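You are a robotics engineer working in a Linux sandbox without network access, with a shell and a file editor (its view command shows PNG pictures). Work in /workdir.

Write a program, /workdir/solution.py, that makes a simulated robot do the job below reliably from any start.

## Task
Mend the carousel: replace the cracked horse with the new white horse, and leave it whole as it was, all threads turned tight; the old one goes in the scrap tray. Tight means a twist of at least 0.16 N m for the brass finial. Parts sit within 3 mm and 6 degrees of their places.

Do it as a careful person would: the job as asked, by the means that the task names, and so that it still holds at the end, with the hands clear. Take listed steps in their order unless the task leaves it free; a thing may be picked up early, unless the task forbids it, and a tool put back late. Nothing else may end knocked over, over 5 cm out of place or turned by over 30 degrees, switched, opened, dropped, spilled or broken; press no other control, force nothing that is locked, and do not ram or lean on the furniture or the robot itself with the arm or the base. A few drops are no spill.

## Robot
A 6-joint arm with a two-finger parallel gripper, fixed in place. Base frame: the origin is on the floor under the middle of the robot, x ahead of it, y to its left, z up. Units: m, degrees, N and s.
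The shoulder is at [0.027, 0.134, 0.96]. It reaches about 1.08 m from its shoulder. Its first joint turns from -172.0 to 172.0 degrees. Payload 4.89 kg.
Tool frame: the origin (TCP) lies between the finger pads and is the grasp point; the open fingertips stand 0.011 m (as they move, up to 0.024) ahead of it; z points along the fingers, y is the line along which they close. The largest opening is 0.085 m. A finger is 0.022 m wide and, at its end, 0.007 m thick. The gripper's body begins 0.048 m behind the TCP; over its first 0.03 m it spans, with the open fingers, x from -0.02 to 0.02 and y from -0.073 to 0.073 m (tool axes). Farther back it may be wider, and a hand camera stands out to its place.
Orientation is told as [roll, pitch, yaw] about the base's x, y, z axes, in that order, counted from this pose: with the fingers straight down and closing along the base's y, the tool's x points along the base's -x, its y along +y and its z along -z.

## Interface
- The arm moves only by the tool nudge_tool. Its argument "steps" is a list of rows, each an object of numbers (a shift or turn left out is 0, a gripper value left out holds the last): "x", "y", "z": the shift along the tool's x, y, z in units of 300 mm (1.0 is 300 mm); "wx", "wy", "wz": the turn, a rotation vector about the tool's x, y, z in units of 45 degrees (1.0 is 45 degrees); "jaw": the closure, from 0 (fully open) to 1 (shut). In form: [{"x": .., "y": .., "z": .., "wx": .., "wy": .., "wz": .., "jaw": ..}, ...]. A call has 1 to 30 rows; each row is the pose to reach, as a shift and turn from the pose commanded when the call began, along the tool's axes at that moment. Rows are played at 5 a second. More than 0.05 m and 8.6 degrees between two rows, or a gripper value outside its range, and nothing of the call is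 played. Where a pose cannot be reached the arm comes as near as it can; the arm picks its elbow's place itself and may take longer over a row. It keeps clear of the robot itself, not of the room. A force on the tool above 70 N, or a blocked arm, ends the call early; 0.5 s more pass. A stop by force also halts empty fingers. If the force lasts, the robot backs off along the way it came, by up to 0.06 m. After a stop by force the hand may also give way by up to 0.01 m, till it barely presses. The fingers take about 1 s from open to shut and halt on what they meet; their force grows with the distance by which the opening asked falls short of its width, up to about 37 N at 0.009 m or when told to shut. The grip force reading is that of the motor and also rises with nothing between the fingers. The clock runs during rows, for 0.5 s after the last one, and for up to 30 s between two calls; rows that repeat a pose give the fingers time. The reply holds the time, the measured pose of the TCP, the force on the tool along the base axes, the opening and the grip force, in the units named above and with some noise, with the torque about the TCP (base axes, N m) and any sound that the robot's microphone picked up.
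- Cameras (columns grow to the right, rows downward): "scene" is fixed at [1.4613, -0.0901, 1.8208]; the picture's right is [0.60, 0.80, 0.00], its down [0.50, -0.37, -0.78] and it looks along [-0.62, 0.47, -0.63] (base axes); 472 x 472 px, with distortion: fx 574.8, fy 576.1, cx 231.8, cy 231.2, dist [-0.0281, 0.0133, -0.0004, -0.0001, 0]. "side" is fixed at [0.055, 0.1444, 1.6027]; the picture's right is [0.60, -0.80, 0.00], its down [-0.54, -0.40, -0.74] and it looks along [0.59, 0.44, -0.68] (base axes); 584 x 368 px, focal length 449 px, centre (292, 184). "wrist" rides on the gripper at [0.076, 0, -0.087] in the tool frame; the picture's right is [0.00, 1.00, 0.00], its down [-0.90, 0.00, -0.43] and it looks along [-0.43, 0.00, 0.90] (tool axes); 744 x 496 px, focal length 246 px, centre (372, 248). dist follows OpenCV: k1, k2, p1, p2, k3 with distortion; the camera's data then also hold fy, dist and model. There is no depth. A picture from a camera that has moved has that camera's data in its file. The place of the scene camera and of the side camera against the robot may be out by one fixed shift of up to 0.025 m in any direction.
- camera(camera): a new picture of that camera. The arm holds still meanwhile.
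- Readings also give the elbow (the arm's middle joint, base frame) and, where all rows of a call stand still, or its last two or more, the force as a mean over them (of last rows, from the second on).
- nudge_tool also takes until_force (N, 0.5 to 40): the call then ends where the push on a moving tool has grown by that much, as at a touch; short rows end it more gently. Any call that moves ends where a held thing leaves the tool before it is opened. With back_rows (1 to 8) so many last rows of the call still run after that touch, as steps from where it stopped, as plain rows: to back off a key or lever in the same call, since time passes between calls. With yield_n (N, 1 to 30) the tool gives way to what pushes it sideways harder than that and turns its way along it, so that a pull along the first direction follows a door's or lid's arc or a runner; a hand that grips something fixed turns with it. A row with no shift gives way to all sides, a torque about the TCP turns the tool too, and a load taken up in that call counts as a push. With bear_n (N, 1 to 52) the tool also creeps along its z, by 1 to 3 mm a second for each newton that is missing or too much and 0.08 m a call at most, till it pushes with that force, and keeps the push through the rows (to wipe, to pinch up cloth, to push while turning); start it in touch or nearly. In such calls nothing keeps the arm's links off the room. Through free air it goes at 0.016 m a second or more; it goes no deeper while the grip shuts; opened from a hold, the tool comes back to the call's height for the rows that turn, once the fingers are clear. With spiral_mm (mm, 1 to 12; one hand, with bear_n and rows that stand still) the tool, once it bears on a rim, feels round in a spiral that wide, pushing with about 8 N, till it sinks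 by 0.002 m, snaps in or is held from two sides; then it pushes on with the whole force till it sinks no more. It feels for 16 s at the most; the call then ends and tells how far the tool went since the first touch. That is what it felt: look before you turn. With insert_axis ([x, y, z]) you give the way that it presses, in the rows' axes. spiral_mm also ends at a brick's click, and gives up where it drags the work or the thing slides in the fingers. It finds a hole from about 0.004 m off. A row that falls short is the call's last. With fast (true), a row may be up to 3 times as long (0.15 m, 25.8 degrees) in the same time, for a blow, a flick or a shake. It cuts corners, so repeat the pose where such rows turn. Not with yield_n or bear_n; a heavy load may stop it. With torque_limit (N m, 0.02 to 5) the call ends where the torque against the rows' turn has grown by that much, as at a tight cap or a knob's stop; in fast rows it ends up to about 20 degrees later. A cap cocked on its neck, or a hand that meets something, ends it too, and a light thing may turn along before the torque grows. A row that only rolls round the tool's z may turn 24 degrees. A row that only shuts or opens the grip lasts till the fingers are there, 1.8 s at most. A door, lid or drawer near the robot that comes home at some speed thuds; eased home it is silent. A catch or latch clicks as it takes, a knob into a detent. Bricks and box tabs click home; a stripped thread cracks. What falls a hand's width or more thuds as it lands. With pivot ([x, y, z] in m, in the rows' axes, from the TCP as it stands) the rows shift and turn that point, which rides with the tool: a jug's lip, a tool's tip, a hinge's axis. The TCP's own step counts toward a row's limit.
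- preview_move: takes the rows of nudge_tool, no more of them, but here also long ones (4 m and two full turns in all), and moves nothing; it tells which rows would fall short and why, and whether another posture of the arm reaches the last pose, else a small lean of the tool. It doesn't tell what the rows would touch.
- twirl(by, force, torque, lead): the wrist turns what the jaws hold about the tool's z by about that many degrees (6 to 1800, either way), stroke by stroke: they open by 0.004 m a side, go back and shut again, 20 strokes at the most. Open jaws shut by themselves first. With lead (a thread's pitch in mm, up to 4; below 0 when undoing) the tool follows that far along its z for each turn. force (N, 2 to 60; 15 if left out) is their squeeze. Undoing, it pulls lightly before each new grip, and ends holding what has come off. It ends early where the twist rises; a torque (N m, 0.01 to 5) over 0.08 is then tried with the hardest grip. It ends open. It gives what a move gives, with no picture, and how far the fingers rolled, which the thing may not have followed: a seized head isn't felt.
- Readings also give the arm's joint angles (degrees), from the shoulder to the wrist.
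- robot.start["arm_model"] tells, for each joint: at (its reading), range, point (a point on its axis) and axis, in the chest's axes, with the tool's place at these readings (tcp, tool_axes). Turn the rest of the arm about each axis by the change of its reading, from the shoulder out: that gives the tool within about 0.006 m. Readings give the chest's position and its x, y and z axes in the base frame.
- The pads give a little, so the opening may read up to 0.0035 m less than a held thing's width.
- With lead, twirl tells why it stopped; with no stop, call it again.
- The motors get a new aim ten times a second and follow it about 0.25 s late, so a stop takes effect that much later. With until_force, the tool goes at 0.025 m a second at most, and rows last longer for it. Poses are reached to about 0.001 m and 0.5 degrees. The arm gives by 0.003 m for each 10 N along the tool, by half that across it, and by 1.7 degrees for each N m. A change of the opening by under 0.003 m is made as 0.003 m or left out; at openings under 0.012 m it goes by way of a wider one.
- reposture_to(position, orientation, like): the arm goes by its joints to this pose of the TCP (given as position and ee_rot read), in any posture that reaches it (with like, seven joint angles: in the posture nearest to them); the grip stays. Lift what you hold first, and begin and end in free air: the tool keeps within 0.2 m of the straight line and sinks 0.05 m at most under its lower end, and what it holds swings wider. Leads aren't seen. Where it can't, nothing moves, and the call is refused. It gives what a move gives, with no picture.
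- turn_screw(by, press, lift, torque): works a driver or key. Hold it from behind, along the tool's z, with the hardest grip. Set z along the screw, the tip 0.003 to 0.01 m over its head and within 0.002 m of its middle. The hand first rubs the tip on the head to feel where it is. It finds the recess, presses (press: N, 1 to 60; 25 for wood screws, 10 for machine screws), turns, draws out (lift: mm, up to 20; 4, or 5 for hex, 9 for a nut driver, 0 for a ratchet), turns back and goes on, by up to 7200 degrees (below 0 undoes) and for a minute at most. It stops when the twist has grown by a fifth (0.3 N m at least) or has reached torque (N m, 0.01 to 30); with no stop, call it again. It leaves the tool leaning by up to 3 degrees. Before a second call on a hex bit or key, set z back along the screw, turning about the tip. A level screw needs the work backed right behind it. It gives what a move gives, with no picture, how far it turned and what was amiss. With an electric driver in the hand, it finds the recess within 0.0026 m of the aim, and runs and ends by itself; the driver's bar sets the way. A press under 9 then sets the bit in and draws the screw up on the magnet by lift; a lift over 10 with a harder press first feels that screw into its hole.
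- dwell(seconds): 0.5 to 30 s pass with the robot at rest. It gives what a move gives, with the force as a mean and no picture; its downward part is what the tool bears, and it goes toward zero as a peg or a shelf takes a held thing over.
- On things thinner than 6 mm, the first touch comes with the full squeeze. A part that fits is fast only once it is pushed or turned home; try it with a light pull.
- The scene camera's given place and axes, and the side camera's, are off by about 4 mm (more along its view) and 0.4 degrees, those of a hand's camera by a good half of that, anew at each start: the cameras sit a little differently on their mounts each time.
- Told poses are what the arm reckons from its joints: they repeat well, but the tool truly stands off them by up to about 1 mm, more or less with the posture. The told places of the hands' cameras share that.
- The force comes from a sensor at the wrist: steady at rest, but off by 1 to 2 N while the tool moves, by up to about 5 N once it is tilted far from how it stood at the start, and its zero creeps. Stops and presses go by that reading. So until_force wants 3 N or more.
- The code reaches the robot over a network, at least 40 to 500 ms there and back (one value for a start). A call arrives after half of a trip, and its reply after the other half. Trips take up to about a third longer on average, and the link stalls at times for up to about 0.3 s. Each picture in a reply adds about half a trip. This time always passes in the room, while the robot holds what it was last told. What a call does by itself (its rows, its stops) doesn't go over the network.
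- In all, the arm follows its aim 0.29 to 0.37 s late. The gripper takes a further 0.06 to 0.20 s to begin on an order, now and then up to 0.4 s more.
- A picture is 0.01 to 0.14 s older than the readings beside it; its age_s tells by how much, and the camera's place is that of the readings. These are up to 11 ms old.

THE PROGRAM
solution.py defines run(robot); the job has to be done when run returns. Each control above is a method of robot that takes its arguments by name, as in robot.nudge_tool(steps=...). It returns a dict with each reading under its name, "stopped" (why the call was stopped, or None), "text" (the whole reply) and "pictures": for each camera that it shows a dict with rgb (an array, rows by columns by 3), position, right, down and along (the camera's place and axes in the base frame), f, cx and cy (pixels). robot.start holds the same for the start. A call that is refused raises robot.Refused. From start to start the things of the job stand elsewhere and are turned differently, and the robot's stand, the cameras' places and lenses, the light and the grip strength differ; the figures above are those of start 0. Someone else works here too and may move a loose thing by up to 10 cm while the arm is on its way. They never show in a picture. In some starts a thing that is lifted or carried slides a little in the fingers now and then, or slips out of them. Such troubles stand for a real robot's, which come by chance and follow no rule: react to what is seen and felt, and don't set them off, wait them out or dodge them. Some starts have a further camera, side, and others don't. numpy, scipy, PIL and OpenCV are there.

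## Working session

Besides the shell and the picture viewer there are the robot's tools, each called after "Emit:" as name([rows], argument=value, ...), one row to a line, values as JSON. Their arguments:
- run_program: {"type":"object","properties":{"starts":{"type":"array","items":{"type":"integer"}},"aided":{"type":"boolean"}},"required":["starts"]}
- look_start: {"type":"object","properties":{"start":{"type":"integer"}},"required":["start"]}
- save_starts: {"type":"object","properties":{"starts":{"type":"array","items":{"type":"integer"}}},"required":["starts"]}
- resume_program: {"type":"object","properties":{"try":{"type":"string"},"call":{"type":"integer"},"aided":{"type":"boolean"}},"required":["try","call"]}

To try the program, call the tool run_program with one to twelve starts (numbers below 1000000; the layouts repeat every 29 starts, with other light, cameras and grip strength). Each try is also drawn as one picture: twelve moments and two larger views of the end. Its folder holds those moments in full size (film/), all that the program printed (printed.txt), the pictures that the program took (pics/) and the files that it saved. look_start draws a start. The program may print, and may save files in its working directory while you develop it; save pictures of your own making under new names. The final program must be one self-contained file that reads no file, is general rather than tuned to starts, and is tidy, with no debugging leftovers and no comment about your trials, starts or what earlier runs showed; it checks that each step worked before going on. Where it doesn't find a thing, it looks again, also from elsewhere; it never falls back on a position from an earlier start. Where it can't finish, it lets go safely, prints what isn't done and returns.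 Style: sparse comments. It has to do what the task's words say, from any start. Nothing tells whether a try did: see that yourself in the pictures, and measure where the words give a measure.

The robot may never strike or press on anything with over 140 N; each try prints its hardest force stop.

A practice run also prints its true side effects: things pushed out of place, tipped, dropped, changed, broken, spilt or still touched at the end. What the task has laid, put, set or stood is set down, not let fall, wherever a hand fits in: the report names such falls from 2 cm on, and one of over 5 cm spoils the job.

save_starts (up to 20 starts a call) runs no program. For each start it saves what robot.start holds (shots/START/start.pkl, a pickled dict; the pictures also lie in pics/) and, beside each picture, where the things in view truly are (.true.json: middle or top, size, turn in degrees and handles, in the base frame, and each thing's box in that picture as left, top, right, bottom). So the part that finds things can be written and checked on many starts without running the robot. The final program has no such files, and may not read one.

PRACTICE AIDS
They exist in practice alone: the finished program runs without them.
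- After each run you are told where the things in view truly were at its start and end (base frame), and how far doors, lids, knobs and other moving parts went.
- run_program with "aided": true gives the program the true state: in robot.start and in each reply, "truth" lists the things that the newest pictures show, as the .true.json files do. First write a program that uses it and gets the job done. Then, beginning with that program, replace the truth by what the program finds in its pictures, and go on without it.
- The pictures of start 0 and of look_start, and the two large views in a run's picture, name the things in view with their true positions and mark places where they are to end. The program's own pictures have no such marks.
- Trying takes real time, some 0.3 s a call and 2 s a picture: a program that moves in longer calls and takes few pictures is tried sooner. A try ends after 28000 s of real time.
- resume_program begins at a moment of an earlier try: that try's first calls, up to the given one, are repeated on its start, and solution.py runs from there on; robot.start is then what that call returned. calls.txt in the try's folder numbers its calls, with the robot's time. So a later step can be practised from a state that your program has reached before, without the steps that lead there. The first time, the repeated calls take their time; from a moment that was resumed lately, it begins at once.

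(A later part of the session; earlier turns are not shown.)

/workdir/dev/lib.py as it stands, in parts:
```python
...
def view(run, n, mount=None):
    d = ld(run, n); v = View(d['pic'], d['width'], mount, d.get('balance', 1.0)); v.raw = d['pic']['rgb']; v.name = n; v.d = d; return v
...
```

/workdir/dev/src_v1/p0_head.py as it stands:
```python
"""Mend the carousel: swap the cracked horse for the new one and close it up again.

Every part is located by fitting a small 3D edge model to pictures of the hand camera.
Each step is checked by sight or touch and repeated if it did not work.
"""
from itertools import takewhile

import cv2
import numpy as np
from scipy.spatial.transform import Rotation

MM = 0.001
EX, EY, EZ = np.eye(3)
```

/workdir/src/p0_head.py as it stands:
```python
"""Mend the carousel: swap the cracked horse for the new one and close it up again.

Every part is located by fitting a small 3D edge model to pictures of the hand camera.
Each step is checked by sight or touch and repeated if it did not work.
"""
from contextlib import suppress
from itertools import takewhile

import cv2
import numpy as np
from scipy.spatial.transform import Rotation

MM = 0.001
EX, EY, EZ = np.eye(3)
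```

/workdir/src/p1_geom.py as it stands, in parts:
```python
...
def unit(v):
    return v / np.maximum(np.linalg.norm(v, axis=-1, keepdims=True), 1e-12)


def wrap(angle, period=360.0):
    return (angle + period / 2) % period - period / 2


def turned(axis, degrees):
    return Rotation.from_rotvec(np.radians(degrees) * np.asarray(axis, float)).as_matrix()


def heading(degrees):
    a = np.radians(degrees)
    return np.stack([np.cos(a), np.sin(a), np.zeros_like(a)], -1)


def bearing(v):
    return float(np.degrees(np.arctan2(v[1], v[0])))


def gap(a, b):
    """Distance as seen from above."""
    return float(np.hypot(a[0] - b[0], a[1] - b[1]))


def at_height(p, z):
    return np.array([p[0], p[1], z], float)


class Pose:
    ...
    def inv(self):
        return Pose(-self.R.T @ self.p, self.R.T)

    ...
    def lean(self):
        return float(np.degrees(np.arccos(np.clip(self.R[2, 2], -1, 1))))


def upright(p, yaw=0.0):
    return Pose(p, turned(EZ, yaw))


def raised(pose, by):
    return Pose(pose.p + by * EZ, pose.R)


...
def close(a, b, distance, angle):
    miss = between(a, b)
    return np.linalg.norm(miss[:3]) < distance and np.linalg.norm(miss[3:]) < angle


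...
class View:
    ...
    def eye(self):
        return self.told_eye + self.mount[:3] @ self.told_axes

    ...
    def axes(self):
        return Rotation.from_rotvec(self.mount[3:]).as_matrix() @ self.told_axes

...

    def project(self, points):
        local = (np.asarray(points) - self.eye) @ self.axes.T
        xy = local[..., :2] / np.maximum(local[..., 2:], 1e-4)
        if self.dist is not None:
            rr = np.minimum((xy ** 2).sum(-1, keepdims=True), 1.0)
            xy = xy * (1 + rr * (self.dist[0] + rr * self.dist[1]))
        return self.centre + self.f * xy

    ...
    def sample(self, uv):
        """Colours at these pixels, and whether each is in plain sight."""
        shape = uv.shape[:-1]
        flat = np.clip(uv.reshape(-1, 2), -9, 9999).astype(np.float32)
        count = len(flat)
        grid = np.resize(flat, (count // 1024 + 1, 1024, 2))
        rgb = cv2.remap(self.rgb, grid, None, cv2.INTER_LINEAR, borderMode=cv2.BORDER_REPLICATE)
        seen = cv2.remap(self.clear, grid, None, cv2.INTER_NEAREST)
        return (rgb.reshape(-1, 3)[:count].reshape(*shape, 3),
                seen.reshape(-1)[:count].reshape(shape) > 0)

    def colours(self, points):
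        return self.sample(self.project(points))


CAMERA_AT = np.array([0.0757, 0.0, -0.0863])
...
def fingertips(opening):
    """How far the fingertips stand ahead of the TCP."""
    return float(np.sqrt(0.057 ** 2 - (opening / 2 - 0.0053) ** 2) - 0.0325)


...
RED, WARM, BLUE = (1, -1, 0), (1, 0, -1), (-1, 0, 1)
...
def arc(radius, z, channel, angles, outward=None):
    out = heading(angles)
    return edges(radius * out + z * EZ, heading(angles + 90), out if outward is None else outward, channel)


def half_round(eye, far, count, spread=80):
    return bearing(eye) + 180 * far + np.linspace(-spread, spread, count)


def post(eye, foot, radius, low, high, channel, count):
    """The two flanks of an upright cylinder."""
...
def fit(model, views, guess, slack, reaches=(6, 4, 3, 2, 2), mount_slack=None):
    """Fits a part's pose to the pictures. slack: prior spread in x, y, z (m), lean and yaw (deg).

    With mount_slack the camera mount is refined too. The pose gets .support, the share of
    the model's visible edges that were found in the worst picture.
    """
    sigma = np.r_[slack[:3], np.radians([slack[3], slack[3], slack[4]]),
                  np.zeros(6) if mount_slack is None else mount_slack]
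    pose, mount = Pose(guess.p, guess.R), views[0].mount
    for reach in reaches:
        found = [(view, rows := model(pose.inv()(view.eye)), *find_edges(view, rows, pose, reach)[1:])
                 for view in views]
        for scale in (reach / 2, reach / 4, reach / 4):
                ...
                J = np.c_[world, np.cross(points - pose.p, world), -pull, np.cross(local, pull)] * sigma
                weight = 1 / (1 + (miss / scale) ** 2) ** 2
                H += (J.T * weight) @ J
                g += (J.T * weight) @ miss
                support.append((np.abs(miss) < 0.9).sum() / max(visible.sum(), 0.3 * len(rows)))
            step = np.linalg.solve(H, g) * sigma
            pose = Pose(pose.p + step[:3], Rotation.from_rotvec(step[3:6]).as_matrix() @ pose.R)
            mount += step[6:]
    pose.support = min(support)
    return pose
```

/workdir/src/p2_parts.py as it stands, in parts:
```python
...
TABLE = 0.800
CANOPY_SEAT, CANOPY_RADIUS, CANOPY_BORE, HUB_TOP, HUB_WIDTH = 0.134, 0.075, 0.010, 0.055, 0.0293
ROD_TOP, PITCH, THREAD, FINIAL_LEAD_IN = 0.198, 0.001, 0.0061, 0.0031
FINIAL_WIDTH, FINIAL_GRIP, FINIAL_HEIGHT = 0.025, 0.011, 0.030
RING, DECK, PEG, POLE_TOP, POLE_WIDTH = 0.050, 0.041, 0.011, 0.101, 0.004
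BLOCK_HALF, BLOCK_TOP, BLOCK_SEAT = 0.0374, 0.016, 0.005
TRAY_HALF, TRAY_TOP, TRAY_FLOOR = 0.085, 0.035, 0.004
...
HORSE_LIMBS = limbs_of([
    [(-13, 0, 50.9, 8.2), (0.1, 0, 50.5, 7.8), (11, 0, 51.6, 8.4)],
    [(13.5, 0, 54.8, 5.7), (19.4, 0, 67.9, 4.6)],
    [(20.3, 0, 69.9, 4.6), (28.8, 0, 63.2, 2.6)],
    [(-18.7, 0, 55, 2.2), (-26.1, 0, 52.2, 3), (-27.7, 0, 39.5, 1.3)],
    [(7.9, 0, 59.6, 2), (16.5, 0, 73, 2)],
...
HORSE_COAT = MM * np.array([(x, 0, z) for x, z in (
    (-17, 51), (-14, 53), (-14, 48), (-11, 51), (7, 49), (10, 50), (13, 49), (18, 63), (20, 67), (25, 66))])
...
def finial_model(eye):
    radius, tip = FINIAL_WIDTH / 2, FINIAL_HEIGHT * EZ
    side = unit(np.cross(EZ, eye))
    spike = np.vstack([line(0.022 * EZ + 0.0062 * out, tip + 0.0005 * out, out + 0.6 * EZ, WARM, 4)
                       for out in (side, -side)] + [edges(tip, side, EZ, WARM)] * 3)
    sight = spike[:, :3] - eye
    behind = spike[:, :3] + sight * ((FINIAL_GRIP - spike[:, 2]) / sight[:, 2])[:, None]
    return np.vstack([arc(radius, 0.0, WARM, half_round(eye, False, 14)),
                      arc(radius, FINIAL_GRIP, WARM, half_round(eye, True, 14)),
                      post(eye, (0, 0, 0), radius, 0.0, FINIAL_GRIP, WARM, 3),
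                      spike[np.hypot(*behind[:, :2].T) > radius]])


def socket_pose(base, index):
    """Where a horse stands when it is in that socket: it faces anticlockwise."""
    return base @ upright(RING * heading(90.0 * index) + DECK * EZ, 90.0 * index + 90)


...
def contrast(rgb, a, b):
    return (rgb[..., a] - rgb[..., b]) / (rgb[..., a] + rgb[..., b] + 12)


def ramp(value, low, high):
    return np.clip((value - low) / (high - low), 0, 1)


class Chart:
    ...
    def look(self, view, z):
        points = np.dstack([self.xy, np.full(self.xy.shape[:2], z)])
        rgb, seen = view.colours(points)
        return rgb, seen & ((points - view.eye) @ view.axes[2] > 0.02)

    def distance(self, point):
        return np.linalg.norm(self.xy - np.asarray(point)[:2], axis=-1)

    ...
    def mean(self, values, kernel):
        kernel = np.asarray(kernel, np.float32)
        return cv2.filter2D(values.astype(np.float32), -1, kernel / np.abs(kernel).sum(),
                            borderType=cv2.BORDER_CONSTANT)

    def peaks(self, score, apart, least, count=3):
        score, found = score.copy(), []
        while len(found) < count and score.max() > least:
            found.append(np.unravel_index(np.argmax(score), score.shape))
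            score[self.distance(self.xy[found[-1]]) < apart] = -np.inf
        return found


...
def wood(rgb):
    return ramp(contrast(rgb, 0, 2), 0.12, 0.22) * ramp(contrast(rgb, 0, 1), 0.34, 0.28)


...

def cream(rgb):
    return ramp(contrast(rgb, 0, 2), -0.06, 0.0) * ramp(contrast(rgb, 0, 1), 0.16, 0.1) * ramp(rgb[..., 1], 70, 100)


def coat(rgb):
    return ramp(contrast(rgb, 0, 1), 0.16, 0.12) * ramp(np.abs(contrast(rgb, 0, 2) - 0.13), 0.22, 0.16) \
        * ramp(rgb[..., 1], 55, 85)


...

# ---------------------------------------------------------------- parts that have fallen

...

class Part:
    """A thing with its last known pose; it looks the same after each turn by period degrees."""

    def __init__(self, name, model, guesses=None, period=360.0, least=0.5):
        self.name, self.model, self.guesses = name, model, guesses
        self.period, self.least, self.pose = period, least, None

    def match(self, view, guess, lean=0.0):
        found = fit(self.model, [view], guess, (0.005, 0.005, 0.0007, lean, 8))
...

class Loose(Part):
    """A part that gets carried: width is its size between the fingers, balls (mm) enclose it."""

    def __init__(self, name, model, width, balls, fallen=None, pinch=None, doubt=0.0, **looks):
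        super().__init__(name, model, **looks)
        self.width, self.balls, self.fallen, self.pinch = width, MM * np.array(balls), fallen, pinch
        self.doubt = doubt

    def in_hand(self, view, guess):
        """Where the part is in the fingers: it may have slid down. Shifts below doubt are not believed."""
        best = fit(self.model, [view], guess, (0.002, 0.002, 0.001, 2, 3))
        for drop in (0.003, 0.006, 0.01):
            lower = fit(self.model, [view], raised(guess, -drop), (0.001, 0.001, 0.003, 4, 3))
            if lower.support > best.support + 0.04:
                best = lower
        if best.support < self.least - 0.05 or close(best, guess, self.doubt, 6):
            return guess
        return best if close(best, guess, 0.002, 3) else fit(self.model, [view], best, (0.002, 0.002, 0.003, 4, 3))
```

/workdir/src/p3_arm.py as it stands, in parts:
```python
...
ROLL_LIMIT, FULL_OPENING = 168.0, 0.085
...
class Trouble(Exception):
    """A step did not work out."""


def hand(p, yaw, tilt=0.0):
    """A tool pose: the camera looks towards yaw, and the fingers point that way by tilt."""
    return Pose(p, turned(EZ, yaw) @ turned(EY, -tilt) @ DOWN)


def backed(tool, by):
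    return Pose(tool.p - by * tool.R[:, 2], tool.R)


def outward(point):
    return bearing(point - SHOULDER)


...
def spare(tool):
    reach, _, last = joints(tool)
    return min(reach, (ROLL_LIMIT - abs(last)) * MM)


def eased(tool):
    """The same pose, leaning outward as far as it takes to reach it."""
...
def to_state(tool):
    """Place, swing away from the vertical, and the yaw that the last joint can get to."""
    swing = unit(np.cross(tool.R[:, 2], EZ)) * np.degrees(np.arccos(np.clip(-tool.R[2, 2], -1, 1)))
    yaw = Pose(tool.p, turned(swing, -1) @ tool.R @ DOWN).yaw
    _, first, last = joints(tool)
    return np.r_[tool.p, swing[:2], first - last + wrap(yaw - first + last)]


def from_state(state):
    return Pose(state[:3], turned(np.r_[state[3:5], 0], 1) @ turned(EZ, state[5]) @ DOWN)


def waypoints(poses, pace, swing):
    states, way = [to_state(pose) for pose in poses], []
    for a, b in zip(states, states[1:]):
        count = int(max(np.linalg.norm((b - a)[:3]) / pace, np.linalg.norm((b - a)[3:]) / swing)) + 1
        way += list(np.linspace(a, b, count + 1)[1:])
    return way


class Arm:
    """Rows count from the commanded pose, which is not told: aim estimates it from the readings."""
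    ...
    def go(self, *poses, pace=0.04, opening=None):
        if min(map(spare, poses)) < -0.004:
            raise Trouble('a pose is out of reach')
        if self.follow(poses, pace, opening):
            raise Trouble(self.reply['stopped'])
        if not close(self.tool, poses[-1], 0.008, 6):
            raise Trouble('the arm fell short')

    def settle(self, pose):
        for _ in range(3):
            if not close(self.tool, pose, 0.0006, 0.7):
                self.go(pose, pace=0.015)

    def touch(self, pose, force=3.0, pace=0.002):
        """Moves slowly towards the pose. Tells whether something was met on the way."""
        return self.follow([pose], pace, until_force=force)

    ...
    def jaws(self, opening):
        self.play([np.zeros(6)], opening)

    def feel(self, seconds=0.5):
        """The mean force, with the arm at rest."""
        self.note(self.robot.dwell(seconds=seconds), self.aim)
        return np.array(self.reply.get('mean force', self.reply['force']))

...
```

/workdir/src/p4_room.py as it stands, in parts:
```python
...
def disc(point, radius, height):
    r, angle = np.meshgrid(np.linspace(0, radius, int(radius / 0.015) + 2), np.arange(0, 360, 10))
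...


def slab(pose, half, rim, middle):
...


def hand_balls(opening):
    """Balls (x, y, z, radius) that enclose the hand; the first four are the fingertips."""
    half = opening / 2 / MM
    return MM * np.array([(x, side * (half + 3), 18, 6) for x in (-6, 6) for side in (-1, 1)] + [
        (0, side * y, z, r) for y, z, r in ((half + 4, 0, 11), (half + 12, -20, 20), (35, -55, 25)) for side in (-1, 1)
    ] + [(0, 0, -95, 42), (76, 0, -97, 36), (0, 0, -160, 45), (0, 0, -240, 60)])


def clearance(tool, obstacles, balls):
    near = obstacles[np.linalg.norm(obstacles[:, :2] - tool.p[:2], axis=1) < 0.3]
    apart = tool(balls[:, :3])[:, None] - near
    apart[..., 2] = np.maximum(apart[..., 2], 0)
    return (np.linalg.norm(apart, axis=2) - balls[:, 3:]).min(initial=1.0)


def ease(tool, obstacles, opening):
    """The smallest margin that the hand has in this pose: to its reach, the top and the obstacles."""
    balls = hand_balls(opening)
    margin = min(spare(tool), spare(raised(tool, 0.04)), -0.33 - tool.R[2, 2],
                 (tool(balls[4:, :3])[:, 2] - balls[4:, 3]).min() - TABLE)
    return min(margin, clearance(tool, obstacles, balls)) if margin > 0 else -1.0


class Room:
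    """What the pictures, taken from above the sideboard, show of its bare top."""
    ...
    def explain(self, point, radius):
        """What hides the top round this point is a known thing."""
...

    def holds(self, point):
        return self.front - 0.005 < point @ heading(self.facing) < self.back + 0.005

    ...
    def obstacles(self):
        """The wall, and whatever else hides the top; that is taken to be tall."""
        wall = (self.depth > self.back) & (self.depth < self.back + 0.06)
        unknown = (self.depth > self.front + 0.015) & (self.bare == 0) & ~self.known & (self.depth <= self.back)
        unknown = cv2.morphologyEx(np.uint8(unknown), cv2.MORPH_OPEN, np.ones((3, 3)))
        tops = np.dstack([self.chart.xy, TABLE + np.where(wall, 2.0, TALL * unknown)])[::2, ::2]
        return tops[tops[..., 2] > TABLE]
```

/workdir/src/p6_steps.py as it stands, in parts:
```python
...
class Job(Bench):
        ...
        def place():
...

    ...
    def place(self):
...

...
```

```bash
cd /workdir; rm -rf dev/src_v2; cp -r src dev/src_v2; python3 - <<'E'
import re
def sub(path, old, new, count=1):
    s=open(path).read(); assert old in s, (path, old); open(path,'w').write(s.replace(old,new,count))
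p='src/p0_head.py'
sub(p,"from contextlib import suppress\n","from contextlib import suppress\nfrom copy import copy\n")
p='src/p1_geom.py'
sub(p,"""    def project(self, points):
        local""","""    def hide(self, points):
        if ((points - self.eye) @ self.axes[2]).min() > 0.005:
            pixels = np.int32(np.clip(self.project(points), -9999, 9999))
            cv2.fillConvexPoly(self.clear, cv2.convexHull(pixels), 0)

    def project(self, points):
        local""")
sub(p,"""        return (rgb.reshape(-1, 3)[:count].reshape(*shape, 3),""","""        return (rgb.reshape(-1, rgb.shape[2])[:count].reshape(*shape, -1),""")
sub(p,"""    the model's visible edges that were found in the worst picture.""","""    the model's visible edges that were found.""")
sub(p,"pose.support = min(support)","pose.support = float(np.median(support))")
p='src/p2_parts.py'
sub(p,"""    return np.vstack([arc(radius, 0.0, WARM, half_round(eye, False, 14)),
                      arc(radius, FINIAL_GRIP, WARM, half_round(eye, True, 14)),
                      post(eye, (0, 0, 0), radius, 0.0, FINIAL_GRIP, WARM, 3),
                      spike[np.hypot(*behind[:, :2].T) > radius]])
""","""    rows = [post(eye, (0, 0, 0), radius, 0.0, FINIAL_GRIP, WARM, 3), spike[np.hypot(*behind[:, :2].T) > radius]]
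    for z, up in ((0.0, -1), (FINIAL_GRIP, 1)):
        angles = half_round(eye, (eye[2] - z) * up > 0, 14)
        rows.append(arc(radius, z, WARM, angles, heading(angles) + up * EZ))
    return np.vstack(rows)
""")
s=open(p).read()
a=s.index("# ---------------------------------------------------------------- parts that have fallen"); b=s.index("class Part:")
s=s[:a]+'''# ---------------------------------------------------------------- search in any attitude
# Marks are points of a part, listed by the stain that the pictures must show there.

GOLD, COAT, SCARLET, IVORY = range(4)


def rings(*circles):
    return MM * np.vstack([r * heading(np.arange(count) * 360 / count) + z * EZ for r, z, count in circles])


FINIAL_MARKS = {GOLD: rings((11.8, 0.7, 12), (11.8, 10.3, 12), (5.5, 20.5, 6), (0, 15, 1), (0, 25, 2), (0, 28, 3))}
HORSE_MARKS = {COAT: np.vstack([HORSE_COAT, MM * np.array([(x, y, z) for y in (4.5, -4.5) for x, z in (
                   (-14.5, 43), (-15, 36), (16, 46), (24, 42))])]),
               GOLD: MM * np.outer((2, 6, 10, 13, 19, 25, 31, 70, 77, 84, 91, 98), EZ)}


def stained(view, point):
    """Copies of the view that hold the stains, from widely blurred to sharp."""
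    rgb, scale = view.rgb, view.f[0] / np.linalg.norm(point - view.eye)

    def narrow(values):
        return cv2.morphologyEx(np.float32(values), cv2.MORPH_TOPHAT, np.ones((int(0.03 * scale) | 1,) * 2))

    pale = coat(rgb) * ramp(narrow(rgb[..., 0]) / (rgb[..., 0] + 10), 0.08, 0.25)
    stains = np.dstack([narrow(gold(rgb)), pale, ramp(contrast(rgb, 0, 1), 0.25, 0.38), cream(rgb)])
    for blur in (0.007, 0.003, 0.0015, 0.0006):
        blurred = copy(view)
        blurred.rgb = cv2.GaussianBlur(np.float32(stains * view.clear[..., None]), (0, 0), blur * scale)
        yield blurred


def shown(views, points, stain):
    samples = (view.colours(points) for view in views)
    return np.mean([np.where(seen, stains[..., stain], 0.3) for stains, seen in samples], 0)


def evolve(marks, middle, stages, seed, rng):
    """Breeds poses round the seed until the marks lie on their stains."""
    places, turns = seed + rng.normal(0, 0.005, (1500, 3)), Rotation.from_quat(rng.normal(size=(1500, 4)))
    for step in range(18):
        score, attitudes = 1.0, turns.as_matrix()
        for stain, points in marks.items():
            points = places[:, None] + (points - middle) @ attitudes.transpose(0, 2, 1)
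            score = score * shown(stages[step // 6], points, stain).mean(1) ** (1 / len(marks)) \\
                * ramp(points[..., 2].min(1), TABLE - 0.01, TABLE)
        fine = 0.86 ** step
        best = np.argsort(-score)[:int(150 * fine)]
        pose = Pose(places[best[0]] - attitudes[best[0]] @ middle, attitudes[best[0]])
        parents, noise = np.resize(best, 600), rng.normal(0, fine, (600, 6))
        noise[:len(best)] = 0
        places = places[parents] + 0.004 * noise[:, :3]
        turns = Rotation.from_rotvec(0.3 * noise[:, 3:]) * turns[parents]
    pose.support = score.max()
    return pose


'''+s[b:]
s=s.replace('''def cream(rgb):''','''def gold(rgb):
    """Brass in any light, but not wood."""
    red, green, blue = np.moveaxis(rgb, -1, 0)
    return ramp(contrast(rgb, 1, 2), 0.11, 0.21) * ramp((green - blue) / np.maximum(red - blue, 1), 0.48, 0.58)


def cream(rgb):''')
a=s.index("class Loose(Part):"); b=s.index("    def in_hand")
s=s[:a]+'''class Loose(Part):
    """A part that gets carried: width is its size between the fingers, and the balls outline it."""

    def __init__(self, name, model, width, balls, marks, middle, doubt=0.0, **looks):
        super().__init__(name, model, **looks)
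        self.width, self.balls, self.marks, self.middle, self.doubt = width, balls, marks, middle * EZ, doubt

    def resting(self, point, R):
        """The pose in that attitude with its middle over the point, and its lowest spot at that height."""
        lowest = (self.balls[:, :3] @ R[2] - self.balls[:, 3]).min()
        return Pose(at_height(point - R @ self.middle, point[2] - lowest), R)

    def sightings(self, views, near, room):
        """Poses in any attitude that agree with pictures of the point, the best first."""
        wide, *stages = zip(*(stained(view, near) for view in views))
        chart, levels, stain = room.chart, TABLE + np.arange(0.008, 0.07, 0.012), next(iter(self.marks))
        votes = np.array([sum(stains[..., stain] * seen for stains, seen in (chart.look(view, z) for view in wide))
                          for z in levels]) * room.open() * np.exp(-2 * chart.distance(near))
        rng, found = np.random.default_rng(0), []
        for cell in chart.peaks(votes.max(0), 0.03, 0.1, 5):
            seed = at_height(chart.xy[cell], levels[votes[:, cell[0], cell[1]].argmax()])
            for guess in (evolve(self.marks, self.middle, stages, seed, rng) for _ in range(3)):
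                if guess.support < 0.4:
                    break
                found.append(fit(self.model, views, guess, (0.003, 0.003, 0.003, 12, 12), (4, 3, 2, 2, 2)))
                found[-1].support *= guess.support
        return sorted(found, key=lambda pose: -pose.support)

'''+s[b:]
open(p,'w').write(s)
p='src/p4_room.py'
sub(p,"""    def holds(self, point):""","""    def open(self):
        \"\"\"The cells where a fallen part could lie.\"\"\"
        near_bare = cv2.dilate(self.bare, np.ones((7, 7))) > 0
        return near_bare | self.known & (self.depth > self.front) & (self.depth < self.back)

    def holds(self, point):""")
E
cat > dev/find.py <<'E'
from dev.data import *
import time
if __name__=='__main__':
  for part in sys.argv[1:]:
    for s in samples('018',part):
        vs=[V(s['run'],n) for n in s['near']]; t=np.array(s['true']['centre']); 
        room=Room([V(s['run'],'v%02d'%k) for k in range(2,5)],s['centre']); room.explain(s['centre'],0.13); room.explain(s['tray'],0.15)
        for b in tru(V(s['run'],'v00'),'wooden block'): room.explain(b['centre'],0.1)
        t0=time.time()
        for v in vs:
            v.hide(np.vstack([disc(s['centre'],0.06,0.145),disc(s['centre'],0.06,0.041)]))
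            if part=='finial': v.hide(np.vstack([disc(s['centre'],0.077,0.133),disc(s['centre'],0.077,0.15),disc(s['centre'],0.02,0.2)]))
        P=Loose('f',finial_model,0,None,FINIAL_MARKS,0.0055) if part=='finial' else Loose('h',horse_model,0,None,HORSE_MARKS,0.06)
        res=P.sightings(vs,at_height(t,TABLE+0.01)+[0.01,0.01,0],room)
        c=0.015*EZ if part=='finial' else 0.0505*EZ
        far=[p for p in res if gap(p(c),t)>0.03]
        print(s['run'],len(vs),'true tilt',s['true']['tilt'],'%.1fs'%(time.time()-t0),' | '.join('%.2f d%s lean %.0f'%(p.support,np.round((p(c)-t)*1000).astype(int),p.lean) for p in res[:3]+far[:1]))
E
python3 -m dev.find finial 'cracked horse' 'new horse'
```

```text
018_start3 3 true tilt 123 1.4s 0.48 d[-8  3 10] lean 27 | 0.47 d[-8  2  9] lean 30 | 0.46 d[-8  3  9] lean 32 | 0.00 d[ 345 -180   54] lean 88
018_start5 3 true tilt 0 1.1s 0.57 d[ 0 -1  0] lean 3 | 0.57 d[ 0 -1  0] lean 2 | 0.55 d[ 0 -1  0] lean 2 | 0.05 d[ -47 -121   52] lean 85
018_start6 1 true tilt 123 0.6s 0.68 d[-2  0 -2] lean 121 | 0.68 d[-2 -1 -2] lean 121 | 0.52 d[ 1 -1  1] lean 104 | 0.13 d[ 25 -25  35] lean 125
018_start7 2 true tilt 90 1.0s 0.60 d[ 1 -1  0] lean 94 | 0.58 d[ 1 -1  0] lean 94 | 0.46 d[ 1  0 -1] lean 99 | 0.07 d[ -6 -44  69] lean 13
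018_start9 3 true tilt 0 1.4s 0.87 d[1 0 0] lean 1 | 0.87 d[1 0 0] lean 1 | 0.86 d[  1   1 -19] lean 174
018_start10 3 true tilt 0 1.0s 0.63 d[ 0 -1  0] lean 1 | 0.60 d[ 1 -2  0] lean 11 | 0.60 d[ 0 -1  0] lean 1
018_start11 3 true tilt 0 1.3s 0.46 d[0 0 0] lean 3 | 0.46 d[0 0 0] lean 3 | 0.46 d[0 0 0] lean 2
018_start15 2 true tilt 0 0.9s 0.73 d[-1  0  0] lean 7 | 0.72 d[-1  0  0] lean 8 | 0.69 d[-1  0  0] lean 7 | 0.23 d[  80 -270   68] lean 75
018_start17 3 true tilt 0 1.2s 0.77 d[-1  0  0] lean 9 | 0.73 d[-1  0  0] lean 9 | 0.73 d[-1  0  0] lean 9 | 0.06 d[109 149  43] lean 105
018_start18 3 true tilt 123 1.0s 0.00 d[ 5 -6  9] lean 19 | 0.00 d[ 4 -5  8] lean 17 | 0.00 d[ 5 -5  9] lean 17
018_start19 3 true tilt 123 1.5s 0.70 d[ 0  0 -2] lean 126 | 0.65 d[ 0  0 -2] lean 126 | 0.37 d[ 3 -3  8] lean 26 | 0.19 d[140 144  48] lean 106
018_start2 3 true tilt 119 1.8s 0.79 d[ 0  0 -1] lean 119 | 0.79 d[ 0  0 -1] lean 119 | 0.79 d[ 0  0 -1] lean 119 | 0.14 d[ 90 127  14] lean 60
018_start5 3 true tilt 119 1.3s 0.67 d[ 0 -1 -2] lean 119 | 0.67 d[ 0 -1 -2] lean 119 | 0.66 d[ 0 -1 -2] lean 119 | 0.16 d[101 112   7] lean 96
018_start6 3 true tilt 90 1.6s 0.78 d[ 0 -1  0] lean 90 | 0.78 d[ 0 -1  0] lean 90 | 0.77 d[ 0 -1  0] lean 90 | 0.27 d[-53 -69  49] lean 2
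018_start7 3 true tilt 89 1.8s 0.79 d[ 1 -2  0] lean 89 | 0.53 d[ 2 -3  3] lean 84 | 0.28 d[ 3 -2  0] lean 93 | 0.10 d[-11  41   7] lean 97
018_start11 3 true tilt 119 1.8s 0.68 d[ 0  0 -1] lean 120 | 0.67 d[ 0  0 -2] lean 119 | 0.67 d[ 0  0 -1] lean 120 | 0.14 d[ 58 195   6] lean 56
018_start17 3 true tilt 90 1.6s 0.68 d[-1 -1  0] lean 91 | 0.68 d[-1 -1  0] lean 91 | 0.68 d[-1 -1  0] lean 91 | 0.11 d[119 -44  27] lean 76
018_start18 3 true tilt 90 1.8s 0.81 d[ 0 -1 -1] lean 90 | 0.81 d[ 0 -1 -1] lean 90 | 0.81 d[ 0 -1 -1] lean 90 | 0.16 d[117 171  33] lean 76
018_start19 3 true tilt 90 1.6s 0.77 d[-1 -1  0] lean 90 | 0.76 d[-1 -1  0] lean 90 | 0.76 d[-1 -1  0] lean 90 | 0.15 d[153 -22  29] lean 87
018_start5 3 true tilt 90 1.6s 0.75 d[ 1 -2 -1] lean 91 | 0.75 d[ 1 -2 -1] lean 91 | 0.74 d[ 1 -2 -1] lean 91 | 0.16 d[132 174  32] lean 105
018_start6 3 true tilt 103 1.5s 0.80 d[-2 -1 -1] lean 104 | 0.79 d[-2 -1 -1] lean 104 | 0.79 d[-2 -1 -1] lean 104 | 0.69 d[64  4 -7] lean 91
018_start7 3 true tilt 90 1.8s 0.82 d[1 0 0] lean 90 | 0.81 d[1 0 0] lean 90 | 0.81 d[1 0 0] lean 90 | 0.26 d[202 133  48] lean 67
018_start9 1 true tilt 0 0.8s 0.40 d[97 94 -7] lean 11 | 0.33 d[108 109 -13] lean 50 | 0.30 d[102  92  -5] lean 53 | 0.40 d[97 94 -7] lean 11
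018_start10 3 true tilt 0 1.5s 0.65 d[-1  1  0] lean 0 | 0.65 d[-1  1  0] lean 1 | 0.65 d[-1  1  0] lean 1 | 0.27 d[149 112   3] lean 116
018_start17 3 true tilt 0 1.5s 0.19 d[ 77 106  10] lean 132 | 0.18 d[ 88 110  -1] lean 134 | 0.16 d[129  95   0] lean 128 | 0.19 d[ 77 106  10] lean 132
018_start18 3 true tilt 0 1.5s 0.71 d[-1  0 -1] lean 0 | 0.70 d[-1  0 -1] lean 0 | 0.69 d[-1  0 -1] lean 0 | 0.23 d[149  98   7] lean 56
018_start19 3 true tilt 76 1.8s 0.63 d[0 0 1] lean 75 | 0.39 d[ 0  0 -1] lean 106 | 0.37 d[ 0  0 -1] lean 104 | 0.15 d[-66  90   5] lean 110
```

```bash
cd /workdir; python3 - <<'E'
def sub(path, old, new, count=1):
    s=open(path).read(); assert old in s, (path, old); open(path,'w').write(s.replace(old,new,count))
p='src/p2_parts.py'
sub(p,"""def socket_pose(base, index):""","""def rings(*circles):
    return MM * np.vstack([r * heading(np.arange(count) * 360 / count) + z * EZ for r, z, count in circles])


def balls_at(points, radius):
    return np.c_[points, np.full(len(points), radius)]


CANOPY_BALLS = np.vstack([balls_at(rings((57, 19, 18)), 0.019), (0, 0, 0.029, 0.029)])
FINIAL_BALLS = balls_at(rings((10.5, 2, 12), (10.5, 9, 12), (4, 21, 4), (0, 28, 1)), 0.002)
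HORSE_BALLS = np.vstack([np.unique(HORSE_LIMBS.reshape(-1, 4), axis=0), (0, 0, 0.005, 0.005), (0, 0, 0.012, 0.006),
                         balls_at(MM * np.outer((24, 36, 68, 78, 88, 99), EZ), 0.002)])


def socket_pose(base, index):""")
sub(p,"""GOLD, COAT, SCARLET, IVORY = range(4)


def rings(*circles):
    return MM * np.vstack([r * heading(np.arange(count) * 360 / count) + z * EZ for r, z, count in circles])


FINIAL_MARKS""","""GOLD, COAT, SCARLET, IVORY = range(4)
FINIAL_MARKS""")
sub(p,"for _ in range(3)):\n                if guess.support < 0.4:","for _ in range(4)):\n                if guess.support < 0.4:")
sub(p,"""def upright""" if False else "def stained(view, point):","def stained(view, point):")
p='src/p1_geom.py'
sub(p,"""def raised(pose, by):""","""def leaning(lean, roll=0.0):
    \"\"\"An attitude: rolled about its own z, then tipped over towards x.\"\"\"
    return turned(EY, lean) @ turned(EZ, roll)


def raised(pose, by):""")
sub(p,"""        return float(np.degrees(np.arccos(np.clip(self.R[2, 2], -1, 1))))
""","""        return float(np.degrees(np.arccos(np.clip(self.R[2, 2], -1, 1))))

    @property
    def course(self):
        \"\"\"The bearing towards which it leans.\"\"\"
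        return bearing(self.R[:, 2])
""")
p='src/p3_arm.py'
sub(p,'''    """A step did not work out."""
''','''    """A step did not work out."""


class Lost(Trouble):
    """A part cannot be found or got at."""
''')
p='src/p4_room.py'
s=open(p).read()
a=s.index("def hand_balls"); b=s.index("def clearance")
s=s[:a]+'''def shell(pose, balls):
    ways = np.vstack([np.eye(3), -np.eye(3)])
    return (pose(balls[:, :3])[:, None] + balls[:, None, 3:] * ways).reshape(-1, 3)


def hand_balls(opening):
    """Balls (x, y, z, radius) that enclose the hand; the first four are the fingertips."""
    half = opening / 2 / MM
    tips = [(x, side * (half + 3), 18, 6) for x in (-6, 6) for side in (-1, 1)]
    links = [(0, side * y, z, r) for side in (-1, 1)
             for y, z, r in ((half + 4, 0, 11), (half + 12, -20, 20), (half / 2 + 30, -60, 32))]
    return MM * np.array(tips + links + [(0, 0, -95, 45), (76, 0, -97, 36), (0, 0, -160, 52), (0, 0, -240, 75)])


def tip_height(tool, opening):
    corners = [(x, side * (opening / 2 + 0.007), fingertips(opening)) for x in (-0.011, 0.011) for side in (-1, 1)]
    return tool(corners)[:, 2].min()


'''+s[b:]
s=s.replace('''    balls = hand_balls(opening)
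    margin = min(spare(tool), spare(raised(tool, 0.04)), -0.33 - tool.R[2, 2],
                 (tool(balls[4:, :3])[:, 2] - balls[4:, 3]).min() - TABLE)
''','''    if tool.R[2, 2] > -0.54:
        return -1.0
    balls = hand_balls(opening)
    margin = min(spare(tool), spare(raised(tool, 0.04)), (tool(balls[4:, :3])[:, 2] - balls[4:, 3]).min() - TABLE)
''')
s=s.replace("wall = (self.depth > self.back) & (self.depth < self.back + 0.06)","wall = (self.depth > self.back - 0.008) & (self.depth < self.back + 0.1)")
open(p,'w').write(s)
E
cat > src/p5_job.py <<'E'


# ---------------------------------------------------------------- handling the parts

CRUISE, CARRY = 1.06, TABLE + 0.064
FINIAL_TCP, HUB_PINCH, POLE_PINCH = 0.0259, 0.0425, 0.093
SWINGS = np.array(sorted(range(-180, 180, 20), key=abs))
NUDGES = 0.0013 * np.vstack([np.zeros((2, 3)), heading(np.array([0, 180, 90, 270])),
                             1.6 * heading(np.array([45, 225, 135, 315]))])


def finial_grip(point, yaw):
    return hand(point + FINIAL_TCP * EZ, yaw)


def hub_grip(point, yaw):
    return backed(hand(point + HUB_PINCH * EZ, yaw, 15), fingertips(HUB_WIDTH))


def pole_grip(horse, swing, tilt):
    return backed(hand(horse(POLE_PINCH * EZ), horse.yaw + 90 + swing, tilt), 0.015)


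def low_grips(pinch, yaws, width, floor):
    """Grips with the fingertips on a point just above the floor, closing across those bearings."""
    for yaw in yaws:
        for side, tilt in ((0, -40), (0, -55), (180, 30), (0, -20), (180, 0), (0, 0), (0, 30), (180, -20), (180, -40)):
            tool = backed(hand(pinch, yaw + side, tilt), fingertips(width) - 0.011)
            yield raised(tool, max(floor + 0.002 - tip_height(tool, width), 0))


def rests(part, point, attitudes, yaw):
    """Poses of the part at rest on the point: each of the attitudes, turned ever farther from the yaw."""
    return [part.resting(point, turned(EZ, yaw + swing) @ R) for R in attitudes for swing in SWINGS]


class Bench:
    """The arm, the things on the sideboard, and ways to find, take and place them."""

    def __init__(self, robot):
        self.arm = Arm(robot)
        self.base = Part('carousel', base_model, base_guesses, 90)
        self.block = Part('block', block_model, block_guesses, 90)
        self.tray = Part('tray', tray_model, tray_guesses, 90, 0.45)
        self.canopy = Loose('canopy', canopy_model, HUB_WIDTH, CANOPY_BALLS, None, 0.02,
                            guesses=canopy_guesses, period=60)
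        self.finial = Loose('finial', finial_model, FINIAL_WIDTH, FINIAL_BALLS, FINIAL_MARKS, FINIAL_GRIP / 2,
                            doubt=0.0025, guesses=finial_guesses, period=0.01, least=0.45)
        self.old, self.new = (Loose(name, horse_model, POLE_WIDTH, HORSE_BALLS, HORSE_MARKS, 0.06)
                              for name in ('cracked horse', 'new horse'))
        self.centre = self.room = self.socket = self.held = self.grasp = None
        self.tried = []

    # ---- what stands where

    def shapes(self, *without):
        """A cloud of points for each of the carousel's upper parts, wherever it is."""
        clouds = {'column': np.vstack([disc(self.centre, 0.019, z) for z in (DECK, 0.145)]),
                  'rod': np.vstack([disc(self.centre, 0.004, z) for z in (0.145, ROD_TOP)]),
                  self.new: np.vstack([disc(self.block.pose.p, 0.03, z) for z in (0.03, 0.107)])}
        if self.socket is None:
            clouds['horses'] = np.vstack([disc(self.centre, 0.06, z) for z in (DECK, 0.142)])
        else:
            clouds.update({k: shell(socket_pose(self.base.pose, self.socket + k), HORSE_BALLS) for k in (1, 2, 3)})
        clouds.update({part: shell(part.pose, part.balls)
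                       for part in (self.canopy, self.finial, self.old, self.new) if part.pose})
        return [cloud for part, cloud in clouds.items() if part not in (self.held, *without)]

    def obstacles(self, *without):
        flats = [slab(part.pose, *size) for part, size in ((self.tray, (TRAY_HALF, TRAY_TOP, TRAY_FLOOR)),
                                                           (self.block, (BLOCK_HALF, BLOCK_TOP, BLOCK_TOP)))
                 if part not in without]
        return np.vstack([self.room.obstacles(), disc(self.centre, CANOPY_RADIUS, DECK), *flats,
                          *self.shapes(*without)])

    def floor(self, point):
        """The height at which a thing would lie there."""
        for part, half, height in ((self.tray, TRAY_HALF, TRAY_FLOOR), (self.block, BLOCK_HALF, BLOCK_TOP)):
            if np.abs(part.pose.inv()(point)[:2]).max() < half:
                return TABLE + height
        return TABLE + DECK * (gap(point, self.centre) < CANOPY_RADIUS)

    def parking(self, part, radius, grip, taken=np.zeros((0, 3))):
        """The best free spot for a part: roomy, near the carousel and well back from the front edge."""
        obstacles, room = self.obstacles(part), self.room
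        free = room.free(np.vstack([obstacles, taken]))[::3, ::3] - radius
        costs = 0.04 * room.chart.distance(self.centre) + 0.1 * np.maximum(room.front + 0.2 - room.depth, 0)
        best, spot = -1.0, None
        for xy, margin, cost in zip(room.chart.xy[::3, ::3][free > 0], free[free > 0], costs[::3, ::3][free > 0]):
            point = at_height(xy, TABLE)
            for swing in (0, 30, -30):
                if min(0.025, margin) - cost > best:
                    tool = grip(point, outward(point) + swing)
                    space = min(0.025, margin, ease(tool, obstacles, part.width + 0.016))
                    if space > 0.002 and space - cost > best:
                        best, spot = space - cost, (point, outward(point) + swing)
        if spot is None:
            raise Trouble(f'there is no room for the {part.name}')
        return spot

    # ---- getting about and looking

    def travel(self, target, opening=None, height=CRUISE):
        arm, way = self.arm, []
        if gap(arm.tool.p, target.p) > 0.02 or not close(Pose(target.p, arm.tool.R), target, 1.0, 45):
            for end in (arm.tool, target):
                if end.p[2] < height - 0.003:
                    way += [eased(Pose(at_height(end.p, height), end.R))] * 2
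        arm.go(*way, target, opening=opening)

    def carry(self, target):
        """Takes the held part to the tool pose, no higher than what stands on the way calls for."""
        arm, part = self.arm, self.held
        load = np.c_[self.grasp(part.balls[:, :3]), part.balls[:, 3]]
        balls, obstacles = np.vstack([hand_balls(part.width), load]), self.obstacles()
        way = [arm.aim] + [from_state(state) for state in waypoints([arm.aim, target], 0.025, 15)]
        heights = []
        for tool in way:
            bottom = (tool(load[:, :3])[:, 2] - load[:, 3]).min() - TABLE
            near = obstacles[np.linalg.norm(obstacles[:, None, :2] - tool(balls[::3, :3])[:, :2], axis=2).min(1) < 0.12]
            for lift in np.linspace(0.02, ROD_TOP + 0.007, 24) - bottom:
                if clearance(raised(tool, lift), near, balls) > 0.012:
                    break
            heights.append(tool.p[2] + lift)
        heights = np.array([max(heights[max(k - 1, 0):k + 2]) for k in range(len(way))])
        heights = np.minimum(np.maximum.accumulate(heights), np.maximum.accumulate(heights[::-1])[::-1])
        heights[0], heights[-1] = max(heights[0], way[0].p[2]), max(heights[-1], way[-1].p[2])
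        arm.go(*(Pose(at_height(tool.p, z), tool.R) for tool, z in zip(way, heights)), way[-1], pace=0.03)

    def look(self):
        view = self.arm.look()
        if self.held:
            self.check_grip()
            self.held.pose = self.held.in_hand(view, self.arm.tool @ self.grasp)
            self.grasp = self.arm.tool.inv() @ self.held.pose
        return view

    def overviews(self):
        away = outward(self.centre)
        for back, side, z in ((0.12, 0, 1.17), (0.12, 0.18, 1.17), (0.14, -0.18, 1.17), (0.22, 0, 1.26)):
            point = self.centre - back * heading(away) + side * heading(away + 90)
            yield eased(hand(at_height(point, z), outward(point) + 20))

    def search(self, part):
        for stance in self.overviews():
            self.travel(stance, None if self.held else FULL_OPENING)
            view = self.arm.look()
            if part.spot(view, self.centre):
                return view
        raise Lost(f'the {part.name} is not found')

    def sight(self, part, stance, opening=None, height=CRUISE):
        """Goes to the stance that belongs to the part's place, until the part is seen to be there."""
        for _ in range(5):
            before = part.pose
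            self.travel(stance(), opening, height)
            view = self.look()
            if not part.spot(view):
                self.search(part)
            elif gap(part.pose.p, before.p) < 0.008 and abs(wrap(part.pose.yaw - before.yaw)) < 10:
                return view
        raise Trouble(f'the {part.name} does not stay put')

    def close_ups(self, part, point):
        """Pictures of the point from three sides, with the other parts blanked out."""
        obstacles, chosen, views = self.obstacles(part), [], []

        def blocked(stance):
            sightline = np.linspace(stance(CAMERA_AT), point + 0.015 * EZ, 20)[:-2]
            return clearance(Pose(point), obstacles, balls_at(sightline - point, 0.006)) < 0

        stances = [backed(hand(point, outward(point) + swing, tilt), distance)
                   for distance in (0.11, 0.19, 0.28) for tilt in (10, 30, -10) for swing in SWINGS[:-3]]
        for stance in sorted((tool for tool in stances if ease(tool, obstacles, 0.045) > 0.012), key=blocked):
            side = unit(stance(CAMERA_AT) - point)
            if len(chosen) < 3 and all(side @ unit(other(CAMERA_AT) - point) < 0.88 for other in chosen):
                chosen.append(stance)
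        for stance in sorted(chosen, key=lambda tool: abs(to_state(tool)[5] - to_state(self.arm.tool)[5])):
            self.travel(stance, 0.045)
            views.append(self.look())
            for cloud in self.shapes(part):
                views[-1].hide(cloud)
        return views

    def locate(self, part):
        """Finds a part wherever and however it has come to rest."""
        along, back = heading(self.room.facing + 90), heading(self.room.facing)
        middle = self.centre + ((self.room.front + self.room.back) / 2 - self.centre @ back) * back
        places = [part.pose(part.middle)] + [middle + side * along + depth * back for side, depth in (
            (0.16, 0.1), (0.12, -0.12), (-0.16, -0.08), (-0.1, 0.14), (0.4, 0.08), (0.4, -0.12), (-0.4, -0.12))]
        visited = []
        while places and len(visited) < 14:
            visited.append(at_height(places.pop(0), TABLE + 0.01))
            views = self.close_ups(part, visited[-1])
            found = [pose for pose in (part.sightings(views, visited[-1], self.room) if views else ())
                     if pose.support > 0.25 and pose.lean < 150]
            if found and found[0].support > 0.4 and gap(found[0](part.middle), visited[-1]) < 0.04:
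                part.pose = found[0]
                return
            hints = [pose(part.middle) for pose in found]
            places[:0] = [hint for hint in hints if min(gap(hint, place) for place in visited) > 0.02][:1]
        raise Lost(f'the {part.name} is not found')

    # ---- holding

    def check_grip(self):
        if self.arm.width < 0.4 * self.held.width:
            part, self.held = self.held, None
            part.pose = self.arm.tool @ self.grasp
            if part is not self.canopy:
                part.pose = upright(at_height(part.pose(part.middle), TABLE))
            raise Trouble(f'the {part.name} is not in the fingers')

    def grip(self, part, tool, exact=True):
        arm = self.arm
        arm.settle(backed(tool, 0.02))
        if arm.touch(tool, 4.0, 0.005):
            arm.go(backed(tool, 0.03))
            raise Trouble(f'the fingers met something on their way to the {part.name}')
        arm.settle(tool)
        arm.jaws(0.0)
        self.held, self.grasp = part, arm.tool.inv() @ part.pose
        self.grasp.p[1] *= part is not self.finial
        self.check_grip()
        if exact and abs(arm.width - part.width) > 0.0028:
            self.release()
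            raise Trouble(f'the {part.name} is not gripped properly')

    def release(self):
        arm, part = self.arm, self.held
        part.pose, self.held = arm.tool @ self.grasp, None
        arm.jaws(part.width + 0.016)
        arm.go(eased(backed(arm.tool, 0.03)), pace=0.015)

    def tool_for(self, place):
        return place @ self.grasp.inv()

    def pick_up(self, part, pinches, askew, goals, past=()):
        """Lifts a fallen part by a point on its axis, with a grip that suits the earliest of the goals."""
        here, there, opening = self.obstacles(part), self.obstacles(part, *past), part.width + 0.012
        grips = [tool for pinch in part.pose(np.outer(pinches, EZ))
                 for tool in low_grips(pinch, part.pose.course + np.array(askew), part.width, self.floor(pinch))
                 if not any(close(tool, other, 0.004, 10) for other in self.tried)]
        for least in (0.001, -0.006):
            usable = [tool for tool in grips if min(ease(backed(tool, by), here, opening) for by in (0, 0.03)) > least]
            for goal, tool in product(goals, usable):
                if ease(goal @ part.pose.inv() @ tool, there, opening) > 0.006:
                    self.tried.append(tool)
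                    self.travel(backed(tool, 0.03), opening)
                    self.grip(part, tool, exact=False)
                    self.arm.go(raised(self.arm.tool, 0.012), pace=0.006)
                    return
        raise Lost(f'the {part.name} lies where the fingers cannot get at it')

    def reachable(self, goals, past=()):
        obstacles = self.obstacles(*past)
        for goal in goals:
            if ease(self.tool_for(goal), obstacles, self.held.width + 0.012) > 0.001:
                return goal
        raise Trouble(f'there is no way to set the {self.held.name} down')

    def lay(self, goal):
        """Sets the held part down; the fingertips stay off the floor."""
        arm = self.arm
        self.carry(self.tool_for(raised(goal, 0.025)))
        self.look()
        tool = self.tool_for(goal)
        leeway = tip_height(tool, self.held.width + 0.016) - self.floor(tool.p) - 0.002
        arm.go(raised(tool, 0.014), pace=0.02)
        if not arm.touch(raised(tool, -min(leeway, 0.014))) and leeway > 0.014 and goal.lean < 45:
            raise Trouble(f'the {self.held.name} found nothing to rest on')
        self.check_grip()
        self.release()

    def seat(self, place, depth, holder):
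        """Lowers the held part by depth into place(), feeling round where it lands on the rim."""
        arm, part = self.arm, self.held
        for nudge in NUDGES:
            arm.settle(raised(self.tool_for(Pose(place().p + nudge, place().R)), depth + 0.003))
            rest = arm.feel()
            for _ in range(4):
                arm.touch(raised(self.tool_for(Pose(place().p + nudge, place().R)), -0.004))
                push = at_height(arm.feel() - rest, 0)
                self.check_grip()
                if (arm.tool @ self.grasp).p[2] > place().p[2] + 0.0015:
                    self.look()
                left = (arm.tool @ self.grasp).p[2] - place().p[2]
                if left < (0.0015 if depth < 0.02 else 0.003):
                    return
                if left > depth - 0.003:
                    break
                nudge = nudge + 0.0005 * unit(push)
                arm.go(raised(self.tool_for(Pose(place().p + nudge, place().R)), left + 0.001), pace=0.005)
            arm.go(raised(arm.aim, depth + 0.005 - left), pace=0.01)
            holder.spot(self.look())
        raise Trouble(f'the {part.name} does not go in')
E
sed -i 's/^from itertools import takewhile/from itertools import product, takewhile/' src/p0_head.py
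```

```text
(no output)
```

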